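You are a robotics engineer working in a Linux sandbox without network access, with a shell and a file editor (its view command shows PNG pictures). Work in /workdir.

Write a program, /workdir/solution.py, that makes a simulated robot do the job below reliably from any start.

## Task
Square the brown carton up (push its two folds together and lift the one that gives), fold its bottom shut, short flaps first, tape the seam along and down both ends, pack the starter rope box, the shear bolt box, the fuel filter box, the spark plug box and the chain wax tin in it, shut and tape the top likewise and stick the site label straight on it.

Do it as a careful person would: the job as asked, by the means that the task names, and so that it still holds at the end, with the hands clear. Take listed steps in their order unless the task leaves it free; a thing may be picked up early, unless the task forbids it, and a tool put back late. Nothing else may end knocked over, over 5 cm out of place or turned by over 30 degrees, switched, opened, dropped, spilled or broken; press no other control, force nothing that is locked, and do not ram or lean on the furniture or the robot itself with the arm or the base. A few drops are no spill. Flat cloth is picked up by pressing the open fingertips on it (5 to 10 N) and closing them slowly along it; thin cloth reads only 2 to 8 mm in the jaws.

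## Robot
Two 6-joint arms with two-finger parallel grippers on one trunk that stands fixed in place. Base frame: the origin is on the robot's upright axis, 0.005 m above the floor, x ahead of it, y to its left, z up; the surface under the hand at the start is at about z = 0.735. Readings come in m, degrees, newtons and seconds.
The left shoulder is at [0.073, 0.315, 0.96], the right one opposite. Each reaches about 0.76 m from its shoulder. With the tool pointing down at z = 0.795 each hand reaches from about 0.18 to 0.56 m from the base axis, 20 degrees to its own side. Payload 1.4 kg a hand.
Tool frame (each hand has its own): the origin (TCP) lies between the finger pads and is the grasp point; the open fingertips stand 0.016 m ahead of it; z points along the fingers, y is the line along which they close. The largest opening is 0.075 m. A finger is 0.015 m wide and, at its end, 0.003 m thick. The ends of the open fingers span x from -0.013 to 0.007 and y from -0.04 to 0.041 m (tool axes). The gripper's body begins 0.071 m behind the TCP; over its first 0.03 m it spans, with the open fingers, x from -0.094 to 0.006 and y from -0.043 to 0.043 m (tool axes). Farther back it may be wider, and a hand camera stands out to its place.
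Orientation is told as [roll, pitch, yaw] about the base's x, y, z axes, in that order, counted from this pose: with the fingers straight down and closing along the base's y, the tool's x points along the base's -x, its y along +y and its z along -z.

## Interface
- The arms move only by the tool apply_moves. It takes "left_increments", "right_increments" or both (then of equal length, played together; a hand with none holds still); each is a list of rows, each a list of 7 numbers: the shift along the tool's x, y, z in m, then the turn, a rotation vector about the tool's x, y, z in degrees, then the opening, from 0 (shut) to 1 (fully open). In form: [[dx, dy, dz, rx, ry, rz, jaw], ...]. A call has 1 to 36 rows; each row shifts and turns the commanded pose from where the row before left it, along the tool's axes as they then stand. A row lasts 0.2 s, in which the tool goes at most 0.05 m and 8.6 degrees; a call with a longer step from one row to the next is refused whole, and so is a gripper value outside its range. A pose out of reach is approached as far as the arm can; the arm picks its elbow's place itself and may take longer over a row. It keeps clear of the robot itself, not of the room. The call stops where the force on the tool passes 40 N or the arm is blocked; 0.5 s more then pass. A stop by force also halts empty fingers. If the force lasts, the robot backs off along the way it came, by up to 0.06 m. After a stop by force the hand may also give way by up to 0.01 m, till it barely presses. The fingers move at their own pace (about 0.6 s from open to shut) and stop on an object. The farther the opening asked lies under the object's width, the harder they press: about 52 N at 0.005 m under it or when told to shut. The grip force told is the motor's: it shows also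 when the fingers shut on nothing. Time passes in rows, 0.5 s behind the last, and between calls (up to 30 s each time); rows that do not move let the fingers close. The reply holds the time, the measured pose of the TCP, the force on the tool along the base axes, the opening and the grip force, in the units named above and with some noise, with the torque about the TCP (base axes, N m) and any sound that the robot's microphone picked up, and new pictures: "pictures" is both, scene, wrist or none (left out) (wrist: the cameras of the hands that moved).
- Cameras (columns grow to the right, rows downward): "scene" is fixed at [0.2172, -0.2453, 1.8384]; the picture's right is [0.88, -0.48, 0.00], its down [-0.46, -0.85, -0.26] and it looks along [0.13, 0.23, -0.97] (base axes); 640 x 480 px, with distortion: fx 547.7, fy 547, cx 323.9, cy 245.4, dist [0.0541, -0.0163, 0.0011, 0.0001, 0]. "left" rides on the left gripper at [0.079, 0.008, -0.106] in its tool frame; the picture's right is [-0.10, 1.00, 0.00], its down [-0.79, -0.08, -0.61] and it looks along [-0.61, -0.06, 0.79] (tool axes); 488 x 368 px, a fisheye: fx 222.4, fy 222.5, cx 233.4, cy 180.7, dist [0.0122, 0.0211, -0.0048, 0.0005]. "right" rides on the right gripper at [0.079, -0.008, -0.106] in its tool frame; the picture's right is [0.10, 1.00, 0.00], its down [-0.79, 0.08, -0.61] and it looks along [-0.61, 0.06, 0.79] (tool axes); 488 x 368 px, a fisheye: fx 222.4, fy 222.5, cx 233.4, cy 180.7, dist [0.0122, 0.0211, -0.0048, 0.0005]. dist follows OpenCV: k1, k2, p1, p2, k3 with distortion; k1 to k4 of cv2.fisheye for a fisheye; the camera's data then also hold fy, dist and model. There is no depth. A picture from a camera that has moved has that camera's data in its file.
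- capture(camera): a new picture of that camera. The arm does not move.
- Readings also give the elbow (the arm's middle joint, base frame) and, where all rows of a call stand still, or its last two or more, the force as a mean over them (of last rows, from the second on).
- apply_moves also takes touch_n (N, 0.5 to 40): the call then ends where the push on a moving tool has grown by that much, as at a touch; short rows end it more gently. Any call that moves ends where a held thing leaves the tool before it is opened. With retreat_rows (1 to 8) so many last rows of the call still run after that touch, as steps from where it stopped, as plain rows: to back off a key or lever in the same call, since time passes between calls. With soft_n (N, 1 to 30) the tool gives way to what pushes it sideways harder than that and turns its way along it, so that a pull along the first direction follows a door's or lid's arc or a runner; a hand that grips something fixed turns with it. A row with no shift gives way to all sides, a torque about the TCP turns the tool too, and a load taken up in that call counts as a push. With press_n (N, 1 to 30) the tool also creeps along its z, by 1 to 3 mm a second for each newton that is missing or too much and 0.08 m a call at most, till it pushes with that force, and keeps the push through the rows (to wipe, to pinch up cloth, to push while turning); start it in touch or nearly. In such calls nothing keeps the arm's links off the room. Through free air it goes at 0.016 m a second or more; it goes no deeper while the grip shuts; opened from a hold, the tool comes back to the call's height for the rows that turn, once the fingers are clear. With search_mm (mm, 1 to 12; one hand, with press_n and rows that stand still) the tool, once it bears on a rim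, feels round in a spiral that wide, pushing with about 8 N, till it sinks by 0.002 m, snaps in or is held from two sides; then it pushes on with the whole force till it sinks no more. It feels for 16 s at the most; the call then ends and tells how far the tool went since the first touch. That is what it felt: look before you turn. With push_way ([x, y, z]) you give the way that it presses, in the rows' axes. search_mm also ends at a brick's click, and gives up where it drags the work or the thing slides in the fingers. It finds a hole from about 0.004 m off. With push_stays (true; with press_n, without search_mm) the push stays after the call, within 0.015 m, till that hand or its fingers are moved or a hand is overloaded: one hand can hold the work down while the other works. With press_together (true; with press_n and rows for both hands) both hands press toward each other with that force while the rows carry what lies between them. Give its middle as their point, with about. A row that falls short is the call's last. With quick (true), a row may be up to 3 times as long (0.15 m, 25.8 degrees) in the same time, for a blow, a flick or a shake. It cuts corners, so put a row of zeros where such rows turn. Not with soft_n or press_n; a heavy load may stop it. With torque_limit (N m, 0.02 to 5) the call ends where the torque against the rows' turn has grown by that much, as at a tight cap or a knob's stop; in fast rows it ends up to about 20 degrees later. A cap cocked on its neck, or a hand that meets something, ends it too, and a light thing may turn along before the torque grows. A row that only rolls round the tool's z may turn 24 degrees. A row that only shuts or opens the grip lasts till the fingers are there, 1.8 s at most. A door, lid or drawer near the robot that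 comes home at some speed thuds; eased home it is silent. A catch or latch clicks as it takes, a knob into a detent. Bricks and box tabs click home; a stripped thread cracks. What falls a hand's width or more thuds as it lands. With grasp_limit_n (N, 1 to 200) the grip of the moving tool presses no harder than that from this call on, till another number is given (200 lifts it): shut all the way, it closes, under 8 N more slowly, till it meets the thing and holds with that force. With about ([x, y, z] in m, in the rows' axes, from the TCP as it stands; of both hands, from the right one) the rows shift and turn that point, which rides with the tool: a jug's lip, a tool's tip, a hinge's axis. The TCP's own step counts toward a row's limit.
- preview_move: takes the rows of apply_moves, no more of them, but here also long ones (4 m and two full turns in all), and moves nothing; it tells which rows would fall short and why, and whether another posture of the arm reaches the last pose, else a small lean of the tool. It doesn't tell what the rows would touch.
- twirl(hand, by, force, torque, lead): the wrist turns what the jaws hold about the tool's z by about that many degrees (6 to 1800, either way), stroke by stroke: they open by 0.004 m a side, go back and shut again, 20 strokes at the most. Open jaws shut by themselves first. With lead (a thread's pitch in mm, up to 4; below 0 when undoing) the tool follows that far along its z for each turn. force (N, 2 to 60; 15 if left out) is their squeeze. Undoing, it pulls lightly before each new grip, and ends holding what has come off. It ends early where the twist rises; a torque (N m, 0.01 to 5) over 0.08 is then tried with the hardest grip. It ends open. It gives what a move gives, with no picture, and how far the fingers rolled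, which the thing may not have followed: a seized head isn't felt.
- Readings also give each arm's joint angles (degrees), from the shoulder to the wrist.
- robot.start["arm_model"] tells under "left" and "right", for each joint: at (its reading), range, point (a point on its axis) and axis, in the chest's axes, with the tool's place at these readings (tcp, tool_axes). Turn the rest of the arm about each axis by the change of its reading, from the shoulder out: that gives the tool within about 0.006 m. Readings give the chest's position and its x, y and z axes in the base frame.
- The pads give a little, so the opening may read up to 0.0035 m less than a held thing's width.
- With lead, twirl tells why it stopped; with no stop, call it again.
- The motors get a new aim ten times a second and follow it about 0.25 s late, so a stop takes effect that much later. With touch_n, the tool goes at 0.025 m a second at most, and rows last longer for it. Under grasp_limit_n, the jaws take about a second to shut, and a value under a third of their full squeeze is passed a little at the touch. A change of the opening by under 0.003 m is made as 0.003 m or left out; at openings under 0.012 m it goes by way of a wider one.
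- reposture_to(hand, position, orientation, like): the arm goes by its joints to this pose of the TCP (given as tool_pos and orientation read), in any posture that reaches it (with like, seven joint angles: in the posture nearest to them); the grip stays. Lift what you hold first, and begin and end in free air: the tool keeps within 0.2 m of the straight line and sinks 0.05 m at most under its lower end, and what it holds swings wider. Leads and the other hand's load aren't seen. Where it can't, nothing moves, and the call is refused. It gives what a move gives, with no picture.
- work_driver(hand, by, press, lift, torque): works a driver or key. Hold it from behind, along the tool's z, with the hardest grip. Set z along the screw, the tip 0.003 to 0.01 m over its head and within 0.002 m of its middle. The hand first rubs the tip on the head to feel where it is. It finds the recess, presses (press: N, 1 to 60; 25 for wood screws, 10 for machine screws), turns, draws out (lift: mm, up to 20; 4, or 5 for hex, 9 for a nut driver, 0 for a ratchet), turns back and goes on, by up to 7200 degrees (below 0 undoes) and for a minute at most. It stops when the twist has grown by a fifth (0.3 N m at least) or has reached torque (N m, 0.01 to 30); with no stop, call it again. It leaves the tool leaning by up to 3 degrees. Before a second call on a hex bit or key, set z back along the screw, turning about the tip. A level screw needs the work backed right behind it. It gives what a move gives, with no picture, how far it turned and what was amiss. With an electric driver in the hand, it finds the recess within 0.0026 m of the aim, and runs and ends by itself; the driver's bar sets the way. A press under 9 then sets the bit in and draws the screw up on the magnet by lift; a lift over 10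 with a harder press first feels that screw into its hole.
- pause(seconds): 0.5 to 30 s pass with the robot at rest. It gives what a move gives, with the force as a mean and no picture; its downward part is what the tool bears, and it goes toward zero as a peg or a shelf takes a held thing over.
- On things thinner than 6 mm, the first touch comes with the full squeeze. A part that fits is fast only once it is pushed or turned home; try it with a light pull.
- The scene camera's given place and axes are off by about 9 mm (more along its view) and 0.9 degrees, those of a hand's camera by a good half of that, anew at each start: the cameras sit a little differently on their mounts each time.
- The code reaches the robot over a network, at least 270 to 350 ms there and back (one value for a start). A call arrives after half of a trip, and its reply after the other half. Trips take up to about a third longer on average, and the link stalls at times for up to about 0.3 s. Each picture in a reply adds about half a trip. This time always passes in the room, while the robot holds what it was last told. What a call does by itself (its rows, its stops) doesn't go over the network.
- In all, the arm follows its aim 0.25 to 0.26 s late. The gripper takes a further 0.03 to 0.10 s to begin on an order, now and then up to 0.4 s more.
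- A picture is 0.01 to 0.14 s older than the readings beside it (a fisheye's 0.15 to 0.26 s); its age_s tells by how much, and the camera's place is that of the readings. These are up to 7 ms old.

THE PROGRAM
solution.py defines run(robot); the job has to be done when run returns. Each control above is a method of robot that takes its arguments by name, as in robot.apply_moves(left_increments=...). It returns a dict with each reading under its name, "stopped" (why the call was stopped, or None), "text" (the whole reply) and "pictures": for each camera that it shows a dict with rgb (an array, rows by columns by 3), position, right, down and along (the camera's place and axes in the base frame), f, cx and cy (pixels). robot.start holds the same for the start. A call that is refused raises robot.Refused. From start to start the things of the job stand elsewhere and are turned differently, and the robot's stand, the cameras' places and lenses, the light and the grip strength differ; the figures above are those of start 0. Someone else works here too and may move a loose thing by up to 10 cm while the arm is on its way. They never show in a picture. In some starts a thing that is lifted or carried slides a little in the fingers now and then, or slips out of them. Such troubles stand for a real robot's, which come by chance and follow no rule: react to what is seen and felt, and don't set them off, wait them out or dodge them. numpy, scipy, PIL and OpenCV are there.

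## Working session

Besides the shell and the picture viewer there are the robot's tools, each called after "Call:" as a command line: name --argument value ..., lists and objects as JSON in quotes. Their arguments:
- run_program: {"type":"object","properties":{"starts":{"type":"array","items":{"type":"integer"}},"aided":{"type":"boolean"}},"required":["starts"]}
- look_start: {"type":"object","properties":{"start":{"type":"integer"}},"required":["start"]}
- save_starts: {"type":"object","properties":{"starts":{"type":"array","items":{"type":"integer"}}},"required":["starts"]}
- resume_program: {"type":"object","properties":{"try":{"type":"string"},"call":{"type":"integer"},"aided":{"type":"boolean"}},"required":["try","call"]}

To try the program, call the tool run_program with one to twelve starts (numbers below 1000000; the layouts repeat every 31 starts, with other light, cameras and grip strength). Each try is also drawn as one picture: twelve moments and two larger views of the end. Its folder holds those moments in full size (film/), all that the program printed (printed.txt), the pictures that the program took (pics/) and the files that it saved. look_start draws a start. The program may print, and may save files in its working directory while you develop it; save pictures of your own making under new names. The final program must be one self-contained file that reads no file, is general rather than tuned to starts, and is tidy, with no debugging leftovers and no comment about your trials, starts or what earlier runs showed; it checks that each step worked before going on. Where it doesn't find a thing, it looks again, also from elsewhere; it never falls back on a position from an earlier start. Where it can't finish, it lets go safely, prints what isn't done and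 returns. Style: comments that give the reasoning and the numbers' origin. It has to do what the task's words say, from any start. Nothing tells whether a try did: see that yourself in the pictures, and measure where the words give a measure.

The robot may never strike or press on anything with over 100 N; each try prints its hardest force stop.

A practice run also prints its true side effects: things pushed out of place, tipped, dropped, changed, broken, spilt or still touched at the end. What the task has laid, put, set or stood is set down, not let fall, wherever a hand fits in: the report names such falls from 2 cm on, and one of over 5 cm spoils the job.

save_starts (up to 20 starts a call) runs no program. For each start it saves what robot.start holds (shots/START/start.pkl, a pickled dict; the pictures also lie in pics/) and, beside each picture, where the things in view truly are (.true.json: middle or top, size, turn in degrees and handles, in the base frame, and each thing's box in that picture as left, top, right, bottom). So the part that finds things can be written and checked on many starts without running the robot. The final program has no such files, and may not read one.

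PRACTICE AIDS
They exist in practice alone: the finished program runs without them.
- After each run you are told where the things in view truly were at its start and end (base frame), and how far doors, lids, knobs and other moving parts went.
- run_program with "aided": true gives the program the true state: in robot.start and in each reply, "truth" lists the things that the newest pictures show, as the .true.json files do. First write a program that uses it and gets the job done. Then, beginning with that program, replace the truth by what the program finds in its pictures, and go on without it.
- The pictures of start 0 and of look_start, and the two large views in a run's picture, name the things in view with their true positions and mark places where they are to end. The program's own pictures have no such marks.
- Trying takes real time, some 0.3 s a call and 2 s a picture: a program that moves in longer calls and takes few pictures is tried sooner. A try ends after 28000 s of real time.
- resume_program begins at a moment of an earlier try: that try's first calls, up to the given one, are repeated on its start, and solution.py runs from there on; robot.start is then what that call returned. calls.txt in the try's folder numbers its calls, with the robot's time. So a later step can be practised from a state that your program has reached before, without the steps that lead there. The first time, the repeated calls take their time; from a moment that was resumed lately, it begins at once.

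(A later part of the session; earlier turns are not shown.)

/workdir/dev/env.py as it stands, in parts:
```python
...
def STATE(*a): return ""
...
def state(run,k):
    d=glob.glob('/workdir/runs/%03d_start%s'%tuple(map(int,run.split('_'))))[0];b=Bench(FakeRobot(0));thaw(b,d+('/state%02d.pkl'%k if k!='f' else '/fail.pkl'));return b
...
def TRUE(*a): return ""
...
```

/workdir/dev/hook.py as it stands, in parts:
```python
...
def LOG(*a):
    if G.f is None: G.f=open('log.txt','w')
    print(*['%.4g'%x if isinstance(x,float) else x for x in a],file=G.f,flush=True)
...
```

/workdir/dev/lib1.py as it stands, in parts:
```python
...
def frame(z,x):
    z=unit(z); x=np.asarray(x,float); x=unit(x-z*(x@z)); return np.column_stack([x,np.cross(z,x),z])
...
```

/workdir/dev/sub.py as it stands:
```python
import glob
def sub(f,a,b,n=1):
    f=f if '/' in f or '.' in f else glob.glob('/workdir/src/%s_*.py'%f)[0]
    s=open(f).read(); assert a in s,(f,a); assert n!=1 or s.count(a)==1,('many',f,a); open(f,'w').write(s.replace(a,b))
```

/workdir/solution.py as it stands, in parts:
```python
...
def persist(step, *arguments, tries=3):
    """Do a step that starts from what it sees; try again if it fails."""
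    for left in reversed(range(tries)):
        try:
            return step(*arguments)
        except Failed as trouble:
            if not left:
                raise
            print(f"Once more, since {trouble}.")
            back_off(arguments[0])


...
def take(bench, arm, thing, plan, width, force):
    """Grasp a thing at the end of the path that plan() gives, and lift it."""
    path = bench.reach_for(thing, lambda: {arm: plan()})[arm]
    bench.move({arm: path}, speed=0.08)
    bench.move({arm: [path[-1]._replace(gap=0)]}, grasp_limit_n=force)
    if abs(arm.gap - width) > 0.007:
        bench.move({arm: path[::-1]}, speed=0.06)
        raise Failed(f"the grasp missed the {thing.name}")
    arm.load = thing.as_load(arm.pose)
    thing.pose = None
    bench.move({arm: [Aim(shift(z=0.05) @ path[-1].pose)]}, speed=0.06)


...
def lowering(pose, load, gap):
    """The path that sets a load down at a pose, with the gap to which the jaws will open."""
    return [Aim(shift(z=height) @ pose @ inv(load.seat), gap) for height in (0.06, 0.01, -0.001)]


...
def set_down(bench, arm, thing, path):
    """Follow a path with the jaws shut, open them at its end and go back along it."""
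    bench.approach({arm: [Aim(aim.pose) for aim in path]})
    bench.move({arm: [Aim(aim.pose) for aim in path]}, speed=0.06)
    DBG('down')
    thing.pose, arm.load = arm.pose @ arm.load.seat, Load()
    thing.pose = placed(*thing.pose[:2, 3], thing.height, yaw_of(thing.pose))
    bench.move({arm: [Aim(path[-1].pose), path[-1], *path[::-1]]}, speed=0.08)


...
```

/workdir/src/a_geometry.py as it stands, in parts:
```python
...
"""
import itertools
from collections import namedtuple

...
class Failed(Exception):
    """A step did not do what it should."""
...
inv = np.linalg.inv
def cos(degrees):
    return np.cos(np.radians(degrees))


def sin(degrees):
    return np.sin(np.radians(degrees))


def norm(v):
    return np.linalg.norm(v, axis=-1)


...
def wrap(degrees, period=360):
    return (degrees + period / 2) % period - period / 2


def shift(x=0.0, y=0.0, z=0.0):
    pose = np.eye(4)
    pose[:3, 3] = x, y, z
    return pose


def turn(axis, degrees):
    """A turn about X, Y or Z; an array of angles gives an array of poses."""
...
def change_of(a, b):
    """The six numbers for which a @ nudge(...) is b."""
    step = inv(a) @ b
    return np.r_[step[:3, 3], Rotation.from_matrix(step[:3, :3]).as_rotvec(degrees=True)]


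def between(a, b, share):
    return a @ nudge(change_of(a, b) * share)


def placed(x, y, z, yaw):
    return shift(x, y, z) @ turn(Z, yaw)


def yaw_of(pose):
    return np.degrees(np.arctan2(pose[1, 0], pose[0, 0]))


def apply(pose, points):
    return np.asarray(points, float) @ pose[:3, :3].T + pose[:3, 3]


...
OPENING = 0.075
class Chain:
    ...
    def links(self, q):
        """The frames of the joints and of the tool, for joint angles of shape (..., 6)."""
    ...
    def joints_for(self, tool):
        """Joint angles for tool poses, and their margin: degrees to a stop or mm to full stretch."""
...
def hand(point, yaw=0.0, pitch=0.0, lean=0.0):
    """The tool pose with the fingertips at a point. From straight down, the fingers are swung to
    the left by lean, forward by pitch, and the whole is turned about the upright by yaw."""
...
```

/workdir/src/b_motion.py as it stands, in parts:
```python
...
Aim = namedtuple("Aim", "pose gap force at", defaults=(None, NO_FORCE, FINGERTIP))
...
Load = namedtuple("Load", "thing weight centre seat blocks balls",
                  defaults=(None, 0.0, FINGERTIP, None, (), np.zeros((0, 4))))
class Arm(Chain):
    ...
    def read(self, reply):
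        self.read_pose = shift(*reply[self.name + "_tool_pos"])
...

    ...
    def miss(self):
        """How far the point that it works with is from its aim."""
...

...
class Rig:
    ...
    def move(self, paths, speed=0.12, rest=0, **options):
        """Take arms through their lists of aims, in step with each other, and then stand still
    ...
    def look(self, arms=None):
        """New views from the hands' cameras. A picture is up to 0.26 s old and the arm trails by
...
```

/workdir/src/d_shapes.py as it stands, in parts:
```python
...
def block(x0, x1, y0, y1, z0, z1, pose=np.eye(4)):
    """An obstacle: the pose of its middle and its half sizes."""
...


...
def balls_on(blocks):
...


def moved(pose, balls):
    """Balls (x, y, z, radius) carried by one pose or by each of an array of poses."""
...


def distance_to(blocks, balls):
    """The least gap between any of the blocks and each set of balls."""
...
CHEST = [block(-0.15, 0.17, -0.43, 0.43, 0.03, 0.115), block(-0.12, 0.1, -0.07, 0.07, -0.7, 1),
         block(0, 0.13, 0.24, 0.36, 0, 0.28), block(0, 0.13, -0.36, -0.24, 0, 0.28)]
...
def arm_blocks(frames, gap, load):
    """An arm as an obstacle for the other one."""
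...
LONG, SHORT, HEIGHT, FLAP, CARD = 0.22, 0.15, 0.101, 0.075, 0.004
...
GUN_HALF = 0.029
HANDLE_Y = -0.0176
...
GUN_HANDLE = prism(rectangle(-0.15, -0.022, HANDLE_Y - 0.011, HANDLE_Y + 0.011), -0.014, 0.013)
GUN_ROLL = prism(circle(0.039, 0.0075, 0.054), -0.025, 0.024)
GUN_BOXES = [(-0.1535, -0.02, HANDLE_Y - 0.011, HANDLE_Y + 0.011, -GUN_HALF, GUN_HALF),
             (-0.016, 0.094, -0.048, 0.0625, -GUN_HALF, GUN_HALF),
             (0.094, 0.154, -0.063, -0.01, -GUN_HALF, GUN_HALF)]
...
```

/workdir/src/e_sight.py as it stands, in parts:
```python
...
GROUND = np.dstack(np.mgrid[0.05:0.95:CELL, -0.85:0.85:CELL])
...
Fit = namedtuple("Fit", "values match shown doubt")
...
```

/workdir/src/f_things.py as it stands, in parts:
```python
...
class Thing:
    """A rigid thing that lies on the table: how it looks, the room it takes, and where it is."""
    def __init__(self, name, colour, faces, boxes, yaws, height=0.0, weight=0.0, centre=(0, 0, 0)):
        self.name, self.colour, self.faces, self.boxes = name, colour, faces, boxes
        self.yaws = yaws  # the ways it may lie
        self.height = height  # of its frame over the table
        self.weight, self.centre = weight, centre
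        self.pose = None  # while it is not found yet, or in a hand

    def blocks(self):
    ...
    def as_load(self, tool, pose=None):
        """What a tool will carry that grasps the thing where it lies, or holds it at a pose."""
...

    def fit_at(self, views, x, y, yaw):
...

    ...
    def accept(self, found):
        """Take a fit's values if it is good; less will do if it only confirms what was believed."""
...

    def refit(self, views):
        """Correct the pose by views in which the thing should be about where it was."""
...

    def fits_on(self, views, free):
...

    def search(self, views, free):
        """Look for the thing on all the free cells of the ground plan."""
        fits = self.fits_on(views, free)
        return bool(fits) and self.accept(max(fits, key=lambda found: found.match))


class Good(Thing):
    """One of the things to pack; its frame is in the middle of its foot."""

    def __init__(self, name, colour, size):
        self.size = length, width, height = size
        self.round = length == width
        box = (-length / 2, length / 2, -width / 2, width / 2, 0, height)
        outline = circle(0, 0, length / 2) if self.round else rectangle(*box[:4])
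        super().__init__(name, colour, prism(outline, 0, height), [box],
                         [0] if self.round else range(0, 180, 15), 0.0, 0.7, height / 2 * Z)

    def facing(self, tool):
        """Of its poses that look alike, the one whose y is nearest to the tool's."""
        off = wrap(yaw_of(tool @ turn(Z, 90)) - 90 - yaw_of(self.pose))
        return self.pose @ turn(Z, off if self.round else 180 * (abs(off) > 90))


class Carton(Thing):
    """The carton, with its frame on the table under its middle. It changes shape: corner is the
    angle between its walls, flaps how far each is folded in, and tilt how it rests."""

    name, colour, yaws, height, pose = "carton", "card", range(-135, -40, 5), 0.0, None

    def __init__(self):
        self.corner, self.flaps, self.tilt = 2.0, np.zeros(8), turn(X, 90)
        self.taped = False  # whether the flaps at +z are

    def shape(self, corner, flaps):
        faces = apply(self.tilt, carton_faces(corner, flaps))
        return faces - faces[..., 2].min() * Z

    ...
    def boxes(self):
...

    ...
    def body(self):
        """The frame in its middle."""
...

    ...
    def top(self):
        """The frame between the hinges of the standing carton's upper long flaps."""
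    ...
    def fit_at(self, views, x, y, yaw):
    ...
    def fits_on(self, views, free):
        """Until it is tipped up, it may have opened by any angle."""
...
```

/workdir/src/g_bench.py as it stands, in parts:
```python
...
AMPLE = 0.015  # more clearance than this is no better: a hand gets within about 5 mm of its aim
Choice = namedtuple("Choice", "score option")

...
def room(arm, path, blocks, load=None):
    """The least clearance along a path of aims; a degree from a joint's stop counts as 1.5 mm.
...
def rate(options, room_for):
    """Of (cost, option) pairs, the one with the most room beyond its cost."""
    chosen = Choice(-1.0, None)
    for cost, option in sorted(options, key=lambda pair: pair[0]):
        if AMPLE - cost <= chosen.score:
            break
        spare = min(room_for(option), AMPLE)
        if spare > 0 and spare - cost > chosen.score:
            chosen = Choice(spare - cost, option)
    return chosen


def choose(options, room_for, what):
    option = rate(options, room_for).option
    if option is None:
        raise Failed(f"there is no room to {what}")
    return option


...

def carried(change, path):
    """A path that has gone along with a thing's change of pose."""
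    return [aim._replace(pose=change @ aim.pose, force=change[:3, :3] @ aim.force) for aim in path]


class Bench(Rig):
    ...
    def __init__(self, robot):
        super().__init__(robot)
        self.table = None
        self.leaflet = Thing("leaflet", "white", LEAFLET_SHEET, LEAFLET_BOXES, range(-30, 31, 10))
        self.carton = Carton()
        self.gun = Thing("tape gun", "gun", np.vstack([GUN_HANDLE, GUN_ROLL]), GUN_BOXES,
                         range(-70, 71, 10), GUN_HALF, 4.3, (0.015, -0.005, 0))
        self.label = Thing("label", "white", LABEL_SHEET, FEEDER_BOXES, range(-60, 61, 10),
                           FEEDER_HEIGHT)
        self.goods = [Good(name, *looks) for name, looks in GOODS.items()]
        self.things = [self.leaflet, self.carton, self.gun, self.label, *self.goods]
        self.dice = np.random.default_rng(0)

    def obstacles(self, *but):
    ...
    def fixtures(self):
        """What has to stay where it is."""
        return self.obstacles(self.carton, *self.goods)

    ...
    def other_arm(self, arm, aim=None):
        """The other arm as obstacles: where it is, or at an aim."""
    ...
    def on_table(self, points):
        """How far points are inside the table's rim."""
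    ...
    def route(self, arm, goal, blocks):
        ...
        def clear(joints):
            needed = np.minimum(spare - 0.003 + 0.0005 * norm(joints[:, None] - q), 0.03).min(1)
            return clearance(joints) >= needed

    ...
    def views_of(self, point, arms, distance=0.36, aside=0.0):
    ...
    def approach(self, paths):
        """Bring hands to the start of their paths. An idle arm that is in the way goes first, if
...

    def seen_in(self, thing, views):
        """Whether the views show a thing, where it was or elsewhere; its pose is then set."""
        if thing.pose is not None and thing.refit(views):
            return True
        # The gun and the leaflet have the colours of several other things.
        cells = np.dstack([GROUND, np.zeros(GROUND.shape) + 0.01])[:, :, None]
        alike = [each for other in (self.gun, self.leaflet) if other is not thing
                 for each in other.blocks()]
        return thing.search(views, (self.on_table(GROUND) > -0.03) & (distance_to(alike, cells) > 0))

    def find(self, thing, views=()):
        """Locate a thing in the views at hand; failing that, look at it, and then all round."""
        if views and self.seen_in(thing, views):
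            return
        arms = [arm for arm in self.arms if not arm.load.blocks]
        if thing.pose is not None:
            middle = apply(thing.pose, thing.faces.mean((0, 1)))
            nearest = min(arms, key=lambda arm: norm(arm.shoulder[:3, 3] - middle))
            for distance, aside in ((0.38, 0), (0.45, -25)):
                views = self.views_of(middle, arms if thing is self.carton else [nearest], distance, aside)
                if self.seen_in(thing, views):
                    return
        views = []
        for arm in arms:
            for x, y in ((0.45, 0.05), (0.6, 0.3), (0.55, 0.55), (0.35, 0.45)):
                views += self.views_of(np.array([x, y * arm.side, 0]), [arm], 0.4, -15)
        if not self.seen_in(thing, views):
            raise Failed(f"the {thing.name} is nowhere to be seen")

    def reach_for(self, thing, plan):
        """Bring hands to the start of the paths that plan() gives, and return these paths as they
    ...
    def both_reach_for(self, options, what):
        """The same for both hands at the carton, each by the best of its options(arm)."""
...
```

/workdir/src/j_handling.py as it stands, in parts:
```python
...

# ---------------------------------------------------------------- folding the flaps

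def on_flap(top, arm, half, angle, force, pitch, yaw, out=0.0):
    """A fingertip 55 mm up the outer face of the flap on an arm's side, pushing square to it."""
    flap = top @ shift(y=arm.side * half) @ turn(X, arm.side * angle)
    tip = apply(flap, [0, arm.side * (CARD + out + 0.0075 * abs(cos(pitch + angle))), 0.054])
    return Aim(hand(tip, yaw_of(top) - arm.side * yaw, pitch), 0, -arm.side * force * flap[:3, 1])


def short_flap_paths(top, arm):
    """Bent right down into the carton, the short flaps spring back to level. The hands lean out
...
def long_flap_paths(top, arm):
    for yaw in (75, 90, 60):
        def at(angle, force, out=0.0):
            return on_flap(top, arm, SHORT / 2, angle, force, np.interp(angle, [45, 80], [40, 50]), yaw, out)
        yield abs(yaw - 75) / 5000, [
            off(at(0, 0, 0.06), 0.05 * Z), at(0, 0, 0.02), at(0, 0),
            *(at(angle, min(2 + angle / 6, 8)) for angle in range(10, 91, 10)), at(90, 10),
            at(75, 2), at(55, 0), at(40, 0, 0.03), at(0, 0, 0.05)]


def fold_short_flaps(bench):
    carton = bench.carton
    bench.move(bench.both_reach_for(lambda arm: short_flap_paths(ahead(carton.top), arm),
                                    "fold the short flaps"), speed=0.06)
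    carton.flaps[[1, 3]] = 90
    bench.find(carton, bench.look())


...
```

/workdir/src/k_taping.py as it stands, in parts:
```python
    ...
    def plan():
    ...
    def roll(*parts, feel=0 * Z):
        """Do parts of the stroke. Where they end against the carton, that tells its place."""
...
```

View /workdir/v/a.png

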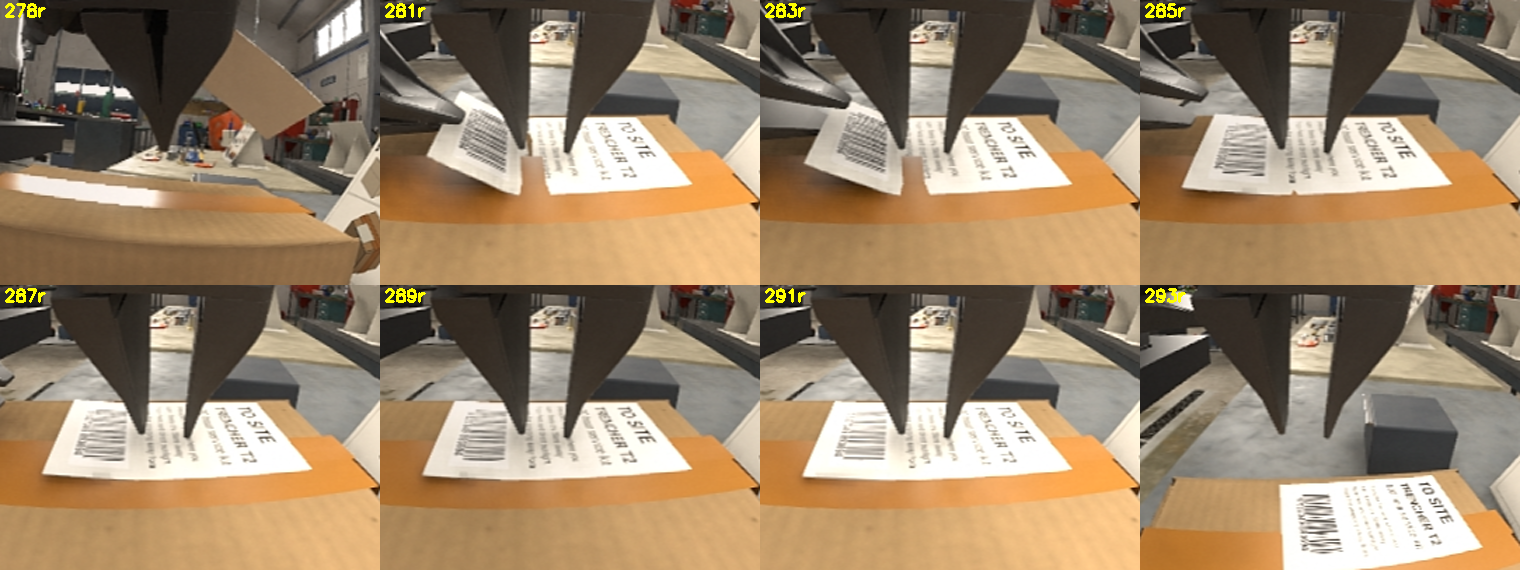

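```bash
cd /workdir && cp -r src /tmp/src_old9 && git init -q . 2>/dev/null; printf 'runs\nshots\npics\nv\nstart0\ndev/cal\n' > .gitignore; git add -A >/dev/null 2>&1; git -c user.name=x -c user.email=x commit -qm "before planner" ; rm src/j_handling.py src/k_taping.py src/l_packing.py
cat > src/h_carrying.py <<'E'


# ---------------------------------------------------------------- taking and putting down

def persist(step, bench, *arguments):
    """Do a step that starts from what it sees; try twice more if it fails."""
    for tries_left in (2, 1, 0):
        try:
            return step(bench, *arguments)
        except Failed as trouble:
            recover(bench)
            if not tries_left:
                raise
            print(f"Once more, since {trouble}.")


def recover(bench):
    """Get both hands into free air, and look for what has slipped out of them."""
    lost = []
    for arm in bench.arms:
        thing = arm.load.thing
        if thing and arm.gap < thing.width - 0.012:
            lost.append(release(arm))
        elif not thing and arm.gap > arm.aim.gap + 0.0015:  # they are shut on a flap
            bench.move({arm: [Aim(arm.pose, 0.03)]}, rest=2)
        ways = [((back + up) / 100, [Aim(shift(z=up) @ arm.pose @ shift(z=-back) @ turn(Y, -pitch))])
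                for back, up, pitch in ((0, 0, 0), (0, 0.06, 0), (0.06, 0, 0), (0.05, 0.04, 0),
                                        (0.05, 0.1, 10), (0.05, 0.15, 20))]
        for blocks in (bench.obstacles() + bench.other_arm(arm), CHEST):
            path = best_path(arm, ways, blocks)
            if path:
                bench.move({arm: path}, speed=0.06)
                break
    for thing in lost:
        bench.find(thing)


def release(arm):
    """Note that an arm's load now lies below where it was held."""
    thing, pose = arm.load.thing, arm.pose @ arm.load.seat
    thing.take([*pose[:2, 3], yaw_of(pose)])
    arm.load = Load()
    return thing


def best_grasp(bench, thing, room_after):
    """The path to a grasp for which room_after(load) says that the thing can be put down."""
    blocks = bench.obstacles(thing)

    def room_for(path):
        spare = room(thing.arm, path, blocks)
        return min(spare, room_after(thing.as_load(path[-1].pose))) if spare > 0 else spare

    return rate(thing.grasps(), room_for).option


def take(bench, thing, room_after=lambda load: AMPLE):
    """Grasp and lift a thing, unless it is held already."""
    arm = thing.arm
    if arm.load.thing is thing:
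        return
    path = bench.reach_for(thing, lambda: {
        arm: needed(best_grasp(bench, thing, room_after), f"take the {thing.name}")})[arm]
    bench.move({arm: path}, speed=0.06)
    if norm(arm.miss) < 0.012:
        bench.move({arm: [path[-1]._replace(gap=0)]}, grasp_limit_n=thing.grip)
    LOG('  take', thing.name, STATE(bench, [arm]))
    if abs(arm.gap - thing.width) > 0.007:
        bench.move({arm: [path[-1]] * 2 + path[::-1]}, speed=0.06)
        raise Failed(f"the grasp missed the {thing.name}")
    thing.home = thing.pose if thing.home is None else thing.home
    arm.load, thing.pose = thing.as_load(arm.pose), None
    bench.move({arm: [Aim(shift(z=0.05) @ path[-1].pose)]}, speed=0.06)


def lowering(pose, load):
    """The path that sets a load down at a pose, with the gap to which the jaws will open."""
    return [Aim(shift(z=height) @ pose @ inv(load.seat), min(load.thing.width + 0.02, OPENING))
            for height in (0.06, 0.01, -0.001)]


def held(path):
    """A path with the jaws left as they are."""
    return [aim._replace(gap=None) for aim in path]


def set_down(bench, arm, path):
    """Follow a path with the jaws shut, open them at its end and go back along it."""
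    bench.approach({arm: held(path)})
    bench.move({arm: held(path)}, speed=0.06)
    LOG('  down', STATE(bench, [arm]))
    if arm.gap < arm.load.thing.width - 0.012:
        raise Failed(f"the {arm.load.thing.name} has slipped out")
    thing = release(arm)
    bench.move({arm: [path[-1]] * 2 + path[::-1]}, speed=0.08)
    bench.find(thing, bench.look([arm]))


def parking_places(bench, thing, keep_out):
    """Free places for a thing; they cost least where it is easily taken again, far from the carton."""
    arm, blocks = thing.arm, bench.obstacles(thing)
    outline = balls_on([block(*box) for box in thing.boxes])
    places = [(max(far - 0.42, 0) / 20 + abs(yaw) / 3e4,
               placed(*arm.shoulder[:2, 3], 0, way * arm.side) @ placed(far, 0, 0, yaw))
              for way in range(-45, 91, 3) for far in np.arange(0.2, 0.63, 0.02) for yaw in (0, -35, 35)]
    around = moved(np.array([pose for _, pose in places]), outline)
    free = ((bench.on_table(around).min(1) > 0.015) & (distance_to(blocks, around) > 0.03)
            & (distance_to(keep_out, around) > 0.025))
    return [(cost + max(0.36 - norm(pose[:3, 3] - bench.carton.pose[:3, 3]), 0) / 50, pose)
            for cost, pose in itertools.compress(places, free)]


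def park(bench, thing, keep_out=()):
    """Put a thing aside, clear of some blocks."""
    places, blocks = parking_places(bench, thing, keep_out), bench.obstacles(thing)

    def best_place(load):
        return rate(places, lambda pose: room(thing.arm, lowering(pose, load), blocks, load))

    take(bench, thing, lambda load: best_place(load).room)
    load = thing.arm.load
    set_down(bench, thing.arm, lowering(needed(best_place(load).option, f"put the {thing.name} aside"), load))


def make_way(bench, keep_out):
    """Put aside the loose things that lie in some blocks."""
    for thing in bench.loose:
        if thing.pose is not None and distance_to(keep_out, balls_on(thing.blocks())) < 0.008:
            LOG('  park', thing.name)
            persist(park, bench, thing, keep_out)
E
cat > src/j_spots.py <<'E'


# ---------------------------------------------------------------- moving the carton

# Each piece of work wants the carton at a spot of its own: with its long side pointing away from
# the robot, or across. A need is an arm's choice of paths for that work, in the carton's frame.
LENGTHWISE, CROSSWISE = 0, -90
Need = namedtuple("Need", "arm options load", defaults=(Load(),))
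MOVE_COST = 0.006  # so much more room is worth moving the carton for


def turned_to(pose, yaw, period=180):
    """Of the poses that differ by half turns, or by quarter turns, the one nearest to a yaw."""
    return pose @ turn(Z, period * round((yaw - yaw_of(pose)) / period))


def ahead(pose):
    return turned_to(pose, 0, 90)


def options_at(spot, need):
    return [(cost, carried(spot, path)) for cost, path in need.options]


def room_at(spot, needs, blocks):
    spare = AMPLE
    for need in needs:
        if spare > 0:
            spare = min(spare, best_room(need.arm, options_at(spot, need), blocks, need.load))
    return spare


def space_for(bench, spot, needs):
    """The blocks that the arms sweep for some needs."""
    return [each for need in needs for each in swept_by(
        need.arm, best_path(need.arm, options_at(spot, need), bench.fixtures(), need.load) or [], need.load)]


def hull(carton, pose, margin):
    at, half = block(*carton.boxes[0], pose)
    return at, half + margin


def standing_room(bench, carton, poses, keep_free=()):
    """The room round the carton at each of some poses; it may overhang the table by a little."""
    around = moved(np.array(poses), balls_on([block(*carton.boxes[0])]))
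    return np.minimum(distance_to([*bench.fixtures(), *keep_free], around) - 0.005,
                      bench.on_table(around).min(1) + 0.02)


def spots_for(bench, carton, yaw, keep_free=()):
    """Where the carton can stand. A spot costs more the farther off and the tighter it is, and for
    each loose thing that lies there."""
    spots = np.array([placed(x, y, 0, yaw + turned) for x in np.arange(0.28, 0.57, 0.02)
                      for y in np.arange(-0.3, 0.31, 0.025) for turned in range(-36, 37, 6)])
    spare = standing_room(bench, carton, spots, keep_free)
    spots, spare = spots[spare > 0.005], spare[spare > 0.005]
    costs = (np.maximum(AMPLE - spare, 0) + norm((spots - carton.pose)[:, :3, 3]) / 60
             + np.abs(wrap(yaw_of(spots) - yaw)) / 3e4)
    for thing in bench.loose:
        if thing.pose is not None:
            costs += 0.002 * (distance_to([hull(carton, np.eye(4), 0.05)],
                                          moved(inv(spots), balls_on(thing.blocks()))) < 0)
    return list(zip(costs, spots))


def tipping_paths(carton, goal, arm):
    """Two fingertips hold the carton by its side walls, nearer than its middle, so that its own
    weight swings it over. It rolls as if on its far edge, which is meanwhile carried to the goal.
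    The bare tube folds up again at the least push, but stands much the other way: so the right
    fingertip is put higher than the left one."""
    start = ahead(carton.pose)
    far, wide, _ = apply(inv(start) @ carton.pose, carton.faces).max((0, 1))
    middle, bare = carton.body[2, 3], wide > LONG / 2
    wide -= SHORT / 2 * abs(cos(carton.corner)) * bare
    # The carton's angle, its lift, the squeeze, and how far the fingertips are off its walls.
    stages = [(0, 0.07, 0, 0.05), (0, 0, 0, 0.02), (0, 0, 0, 0), (0, 0, 11, 0),
              *((angle, 0.02, 11, 0) for angle in np.linspace(8, 72, 7)), (78, 0.002, 11, 0),
              (90, -0.001, 8, 0), (90, -0.001, 0, 0), (90, 0, 0, 0.03), (90, 0.04, 0, 0.06)]
    tips = [shift(z=lift) @ between(start @ shift(far), goal @ shift(-middle), np.interp(angle, [8, 65], [0, 1]))
            @ shift(*apply(turn(Y, angle), [-far - 0.03, arm.side * (wide + 0.002 + out),
                                            middle - arm.side * 0.007 * bare]))
            for angle, lift, _, out in stages]
    for first, last, lean in itertools.product((60, 45, 30), (-18, -5, 10), (50, 56, 44)):
        yield (78 + last - first) / 1e4 + abs(lean - 50) / 3000, [
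            Aim(tip @ hand(0 * Z, 0, np.interp(angle, [0, 80], [first, last]), -arm.side * lean), 0,
                -arm.side * force * tip[:3, 1] + 0.5 * Z * (lift > 0))
            for tip, (angle, lift, force, _) in zip(tips, stages)]


def tip_over(bench, yaw, needs=()):
    """Roll the carton a quarter turn away from the robot, to a spot that suits some needs."""
    carton, blocks = bench.carton, bench.fixtures()

    def tipping(spot):
        return (Need(arm, list(tipping_paths(carton, ahead(spot), arm))) for arm in bench.arms)

    def room_for(spot):
        spare = room_at(spot, needs, blocks)
        return min(spare, room_at(np.eye(4), tipping(spot), blocks)) if spare > 0 else spare

    tipped = carton.tipped(ahead(carton.pose))
    spots = [(cost + abs(change[5]) / 1e4, spot) for cost, spot in spots_for(bench, tipped, yaw)
             for change in [change_of(ahead(carton.pose), ahead(spot))]
             if norm(change[:2]) < 0.15 and abs(change[5]) < 20]
    spot = choose(spots, room_for, "tip the carton")
    make_way(bench, [hull(carton, carton.pose, 0.02), hull(tipped, spot, 0.04),
                     *space_for(bench, np.eye(4), tipping(spot))])
    paths = bench.both_reach_for(lambda arm: tipping_paths(carton, ahead(spot), arm), "tip the carton")
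    try:
        bench.move(paths, speed=0.08)
    except Failed as trouble:
        print(f"While tipping the carton, {trouble}.")
        recover(bench)
    before, after = carton.at(carton.pose), carton.tipped(ahead(spot))
    carton.become(after)
    views = bench.views_of(carton.body[:3, 3], bench.arms)
    carton.become(max((after, before), key=lambda state: state.best_fit(views, bench.free_for(carton)).match))
    bench.find(carton, views)
    if not np.allclose(carton.tilt, after.tilt):
        raise Failed("the carton did not tip over")


def way_to(bench, goal):
    """Poses that lead the standing carton to a goal, if need be in a bow round what is fixed."""
    carton, shares = bench.carton, np.linspace(0, 1, 9)
    straight = [between(carton.pose, goal, share) for share in shares]
    ways = [(np.hypot(x, y) / 20, [shift(x * sin(180 * share), y * sin(180 * share)) @ pose
                                   for share, pose in zip(shares, straight)])
            for x, y in itertools.product((0, -0.025, 0.025, -0.05, 0.05), repeat=2)]
    return rate(ways, lambda way: standing_room(bench, carton, way[1:], overhang=0.07).min() + 0.005).option


def turning_paths(tops):
    """A hand pinches an upright long flap and takes the carton's top through some poses."""
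    for side, along, back, pitch in itertools.product((1, -1), (0, 0.03, -0.03), (0, 180), (25, 10, 40)):
        grasp = hand([along, side * (SHORT + CARD) / 2, 0.04], back, pitch)
        first, last = tops[0] @ grasp, tops[-1] @ grasp
        yield abs(along) / 20 + abs(pitch - 25) / 1e4, [
            Aim(shift(z=0.09) @ first, 0.04), Aim(first, 0.04),
            *(Aim(shift(z=0.004) @ top @ grasp, 0) for top in tops),
            Aim(last, 0), *[Aim(last, 0.04)] * 3, Aim(shift(z=0.08) @ last, 0.04)]


def drag_toward(bench, goal):
    """Take the standing carton by a long flap, as far toward a goal as one grasp will go."""
    carton = bench.carton
    ways = list(filter(None, (way_to(bench, goal @ turn(Z, half)) for half in (0, 180))))

    def best(blocks):
        options = [(cost + abs(change_of(way[0], way[-1])[5]) / 1e4 + extra, (arm, path, way[:count]))
                   for way in ways for count, extra in ((9, 0), (7, 0.01), (5, 0.011), (3, 0.02))
                   for cost, path in turning_paths([pose @ shift(z=carton.top[2, 3])
                                                    for pose in [carton.pose, *way[1:count]]])
                   for arm in bench.arms]
        return choose(options, lambda option: room(*option[:2], blocks), "turn the carton")

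    arm, path, way = best(bench.fixtures())
    ways = [way]
    make_way(bench, [hull(carton, pose, 0.015) for pose in way] + [hull(carton, goal, 0.045)])
    (arm, path), = bench.reach_for(carton, lambda: dict([best(bench.obstacles(carton))[:2]])).items()
    bench.move({arm: path[:2]}, speed=0.08)
    bench.move({arm: [path[1]._replace(gap=0)]}, grasp_limit_n=30)
    if not 0.001 < arm.gap < 2 * CARD:
        raise Failed("the fingers missed the flap")
    try:
        bench.move({arm: path[2:]}, speed=0.08)
    finally:
        carton.pose = upright(arm.pose @ inv(path[1].pose) @ carton.pose)
    bench.find(carton, bench.look())


def bring(bench, yaw, needs, later=(), keep_free=()):
    """Get the standing carton to a spot that suits some needs, and if it can later ones too."""
    carton, blocks = bench.carton, bench.fixtures()

    def room_for(spot):
        spare = room_at(spot, needs, blocks)
        return min(spare, max(room_at(spot, later, blocks), 0) + 0.008) if spare > 0.008 else spare

    for moves in range(6):
        here = turned_to(carton.pose, yaw)
        spots = [(cost + MOVE_COST * (1 + moves / 2), spot)
                 for cost, spot in spots_for(bench, carton, yaw, keep_free)]
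        if abs(wrap(yaw_of(here) - yaw)) < 42 and standing_room(bench, carton, [here], keep_free)[0] > -0.005:
            spots.append((0, here))
        spot = choose(spots, room_for, "work at the carton")
        LOG('  spot', spot[:2, 3], int(yaw_of(spot)), room_for(spot), 'here' if spot is here else '')
        if spot is here:
            return make_way(bench, space_for(bench, here, needs))
        drag_toward(bench, spot)
    raise Failed("the carton does not get to where the hands can work at it")
E
sed -i 's/def standing_room(bench, carton, poses, keep_free=()):/def standing_room(bench, carton, poses, keep_free=(), overhang=0.02):/; s/bench.on_table(around).min(1) + 0.02)/bench.on_table(around).min(1) + overhang)/' src/j_spots.py
python3 - <<'E'
import sys;sys.path.insert(0,'dev')
from sub import sub
old=open('/tmp/src_old9/j_handling.py').read()
i=old.index('# ---------------------------------------------------------------- folding');j=old.index('def fold_short_flaps')
open('src/k_flaps.py','w').write('\n\n'+old[i:j]+'''def short_flap_needs(bench, height):
    return [Need(arm, list(short_flap_paths(placed(0, 0, height, 90), arm))) for arm in bench.arms]


def long_flap_needs(bench, height):
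    return [Need(arm, list(long_flap_paths(shift(z=height), arm))) for arm in bench.arms]


def fold_flaps(bench, paths_for, which, angle):
    """Fold the flaps on both sides. Held down for some seconds, a crease springs back less."""
    carton = bench.carton
    paths = bench.both_reach_for(lambda arm: paths_for(ahead(carton.top), arm), "fold the flaps")
    bench.move({arm: path[:-WAY_BACK] for arm, path in paths.items()}, speed=0.055, rest=25)
    short_by = max(arm.miss[2] for arm in bench.arms)
    LOG('  folded', STATE(bench), TRUE())
    bench.move({arm: path[-WAY_BACK:] for arm, path in paths.items()}, speed=0.06)
    carton.flaps[which] = angle
    bench.find(carton, bench.look())
    if short_by > 0.025 or carton.flaps[which].min() < angle - 20:
        raise Failed("the flaps did not go down")
''')
sub('k','''def on_flap(''','''WAY_BACK = 6  # so many of a path's last aims let the flap rise again


def on_flap(''')
sub('k','at(75, 2), at(55, 0), at(40, 0, 0.03), at(0, 0, 0.05)]','at(75, 2), at(65, 0), at(55, 0), at(40, 0, 0.03), at(20, 0, 0.04), at(0, 0, 0.05)]')
# ---- geometry, things, bench
sub('a','np.arctan2(pose[1, 0], pose[0, 0]))\n','''np.arctan2(pose[..., 1, 0], pose[..., 0, 0]))


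def upright(pose):
    """The pose on the table under one that is nearly level."""
    return placed(*pose[:2, 3], 0, yaw_of(pose))
''')
sub('a','import itertools\n','import copy\nimport itertools\n')
sub('f','''        self.pose = None  # while it is not found yet, or in a hand
''','''        self.pose = None  # while it is not found yet, in a hand or packed
        self.home = None  # where it was first taken from
        self.arm = None  # the one on its side of the table
''')
sub('f','''    def search(self, views, free):
        """Look for the thing on all the free cells of the ground plan."""
        fits = self.fits_on(views, free)
        return bool(fits) and self.accept(max(fits, key=lambda found: found.match))
''','''    def best_fit(self, views, free):
        """Look for the thing where it was and on all the free cells of the ground plan."""
        fits = self.fits_on(views, free)
        if self.pose is not None:
            fits.append(self.fit_at(views, *self.pose[:2, 3], yaw_of(self.pose)))
        return max(fits, key=lambda found: found.match, default=Fit(np.zeros(3), 0, 0, None))


class Gun(Thing):
    width, grip = 0.022, 200  # of its handle; as hard as the jaws can

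    def __init__(self):
        super().__init__("tape gun", "gun", np.vstack([GUN_HANDLE, GUN_ROLL]), GUN_BOXES,
                         range(-110, 71, 10), GUN_HALF, 4.3, (0.015, -0.005, 0))

    @staticmethod
    def grasp(pitch=34):
        """Across the handle, just behind the roll. More pitch would put the camera on the handle."""
        return hand([-0.04 - 0.0012 * max(25 - pitch, 0), HANDLE_Y, -0.015], 0, pitch)

    def grasps(self):
        for pitch in (34, 28, 20, 10, 0):
            yield (34 - pitch) / 3000, [Aim(shift(z=height) @ self.pose @ self.grasp(pitch), 0.05)
                                        for height in (0.08, 0)]
''')
sub('f','''its frame is in the middle of its foot."""
''','''its frame is in the middle of its foot."""

    grip = 12  # newtons; a light box is spoilt by a hard grip
''')
sub('f','''        self.round = length == width
''','''        self.width, self.round = width, length == width
''')
sub('f','''off if self.round else 180 * (abs(off) > 90))
''','''off if self.round else 180 * (abs(off) > 90))

    def grasp(self, pitch=-3, lean=0):
        """Across its width, half way down. Held off its middle, it would swivel between the pads."""
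        return hand([0.012 * sin(pitch), 0, self.size[2] / 2 - 0.001], 0, pitch, lean)

    def grasps(self):
        outward = np.degrees(np.arctan2(*(self.pose - self.arm.shoulder)[1::-1, 3]))
        yaws = outward + np.arange(-75, 76, 25) if self.round else yaw_of(self.pose) + np.array([0, 180])
        for yaw, pitch, lean in itertools.product(yaws, (-5, -2, 1, 5, 12, 24, 36, 48, -12),
                                                  (0, -8, 8, -16, 16)):
            pose = placed(*self.pose[:3, 3], yaw) @ self.grasp(pitch, lean)
            yield (abs(pitch) / 6000 + abs(lean) / 2000 + abs(wrap(yaw - outward)) / 1e5,
                   [Aim(shift(z=height) @ pose, min(self.width + 0.022, OPENING)) for height in (0.06, 0.03, 0)])
''')
sub('f','''    def shape(self, corner, flaps):''','''    def at(self, pose):
        """A likeness of the carton at another pose."""
        other = copy.deepcopy(self)
        other.pose = pose
        return other

    def become(self, other):
        vars(self).update(vars(other))

    def tipped(self, goal):
        """Its likeness after a quarter turn away from the robot. When it then stands, its ends are
        renamed so that +z is up."""
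        other = self.at(goal)
        other.tilt = (turn(Y, 90) @ inv(ahead(self.pose)) @ self.pose @ self.tilt).round()
        if other.tilt[2, 2] < 0:
            other.tilt, other.flaps = other.tilt @ turn(Y, 180), np.roll(self.flaps, 4)
            other.corner, other.taped = 180 - self.corner, False
        if other.tilt[2, 2] > 0:
            other.pose, other.tilt = goal @ other.tilt, np.eye(4)
        other.yaws = yaw_of(other.pose) + np.arange(-40, 41, 8)
        return other

    def shape(self, corner, flaps):''')
sub('g','Choice = namedtuple("Choice", "score option")','Choice = namedtuple("Choice", "score room option")')
sub('g','Choice(-1.0, None)','Choice(-1.0, -1.0, None)')
sub('g','Choice(spare - cost, option)','Choice(spare - cost, spare, option)')
s=open('src/g_bench.py').read()
i=s.index('def choose(');j=s.index('def carried(')
s=s[:i]+'''def needed(option, what):
    if option is None:
        raise Failed(f"there is no room to {what}")
    return option


def choose(options, room_for, what):
    return needed(rate(options, room_for).option, what)


def best_path(arm, options, blocks, load=None):
    return rate(options, lambda path: room(arm, path, blocks, load)).option


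def best_room(arm, options, blocks, load=None):
    return rate(options, lambda path: room(arm, path, blocks, load)).room


def choose_path(arm, options, blocks, what):
    return needed(best_path(arm, options, blocks), what)


def swept_by(arm, path, load=None):
    return [each for aim in path for each in
            arm_blocks(arm.links(arm.joints_for(aim.pose)[0]), aim.gap or 0, load or arm.load)]


'''+s[j:]
open('src/g_bench.py','w').write(s)
sub('g','''        self.gun = Thing("tape gun", "gun", np.vstack([GUN_HANDLE, GUN_ROLL]), GUN_BOXES,
                         range(-70, 71, 10), GUN_HALF, 4.3, (0.015, -0.005, 0))
''','''        self.gun = Gun()
''')
sub('g','''        self.dice =''','''        self.loose = [*self.goods, self.gun]
        self.dice =''')
sub('g','self.obstacles(self.carton, *self.goods)','self.obstacles(self.carton, *self.loose)')
s=open('src/g_bench.py').read()
i=s.index('    def seen_in');j=s.index('    def find(')
s=s[:i]+'''    def free_for(self, thing):
        """The cells of the ground plan on which to look for a thing: the gun and the leaflet have
        the colours of several others."""
        cells = np.dstack([GROUND, np.zeros(GROUND.shape) + 0.01])[:, :, None]
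        alike = [each for other in (self.gun, self.leaflet) if other is not thing
                 for each in other.blocks()]
        return (self.on_table(GROUND) > -0.03) & (distance_to(alike, cells) > 0)

    def seen_in(self, thing, views):
        """Whether the views show a thing, where it was or elsewhere; its pose is then set."""
        return (thing.pose is not None and thing.refit(views)
                or thing.accept(thing.best_fit(views, self.free_for(thing))))

'''+s[j:]
s=s.replace('needed = np.minimum(spare','least = np.minimum(spare').replace('>= needed','>= least')
s+='''        for thing in self.loose:
            thing.arm = self.left if (inv(self.table) @ thing.pose)[1, 3] > 0 else self.right
        self.gun.arm = self.right
'''
open('src/g_bench.py','w').write(s)
E
```

```text
bash: git: command not found
```

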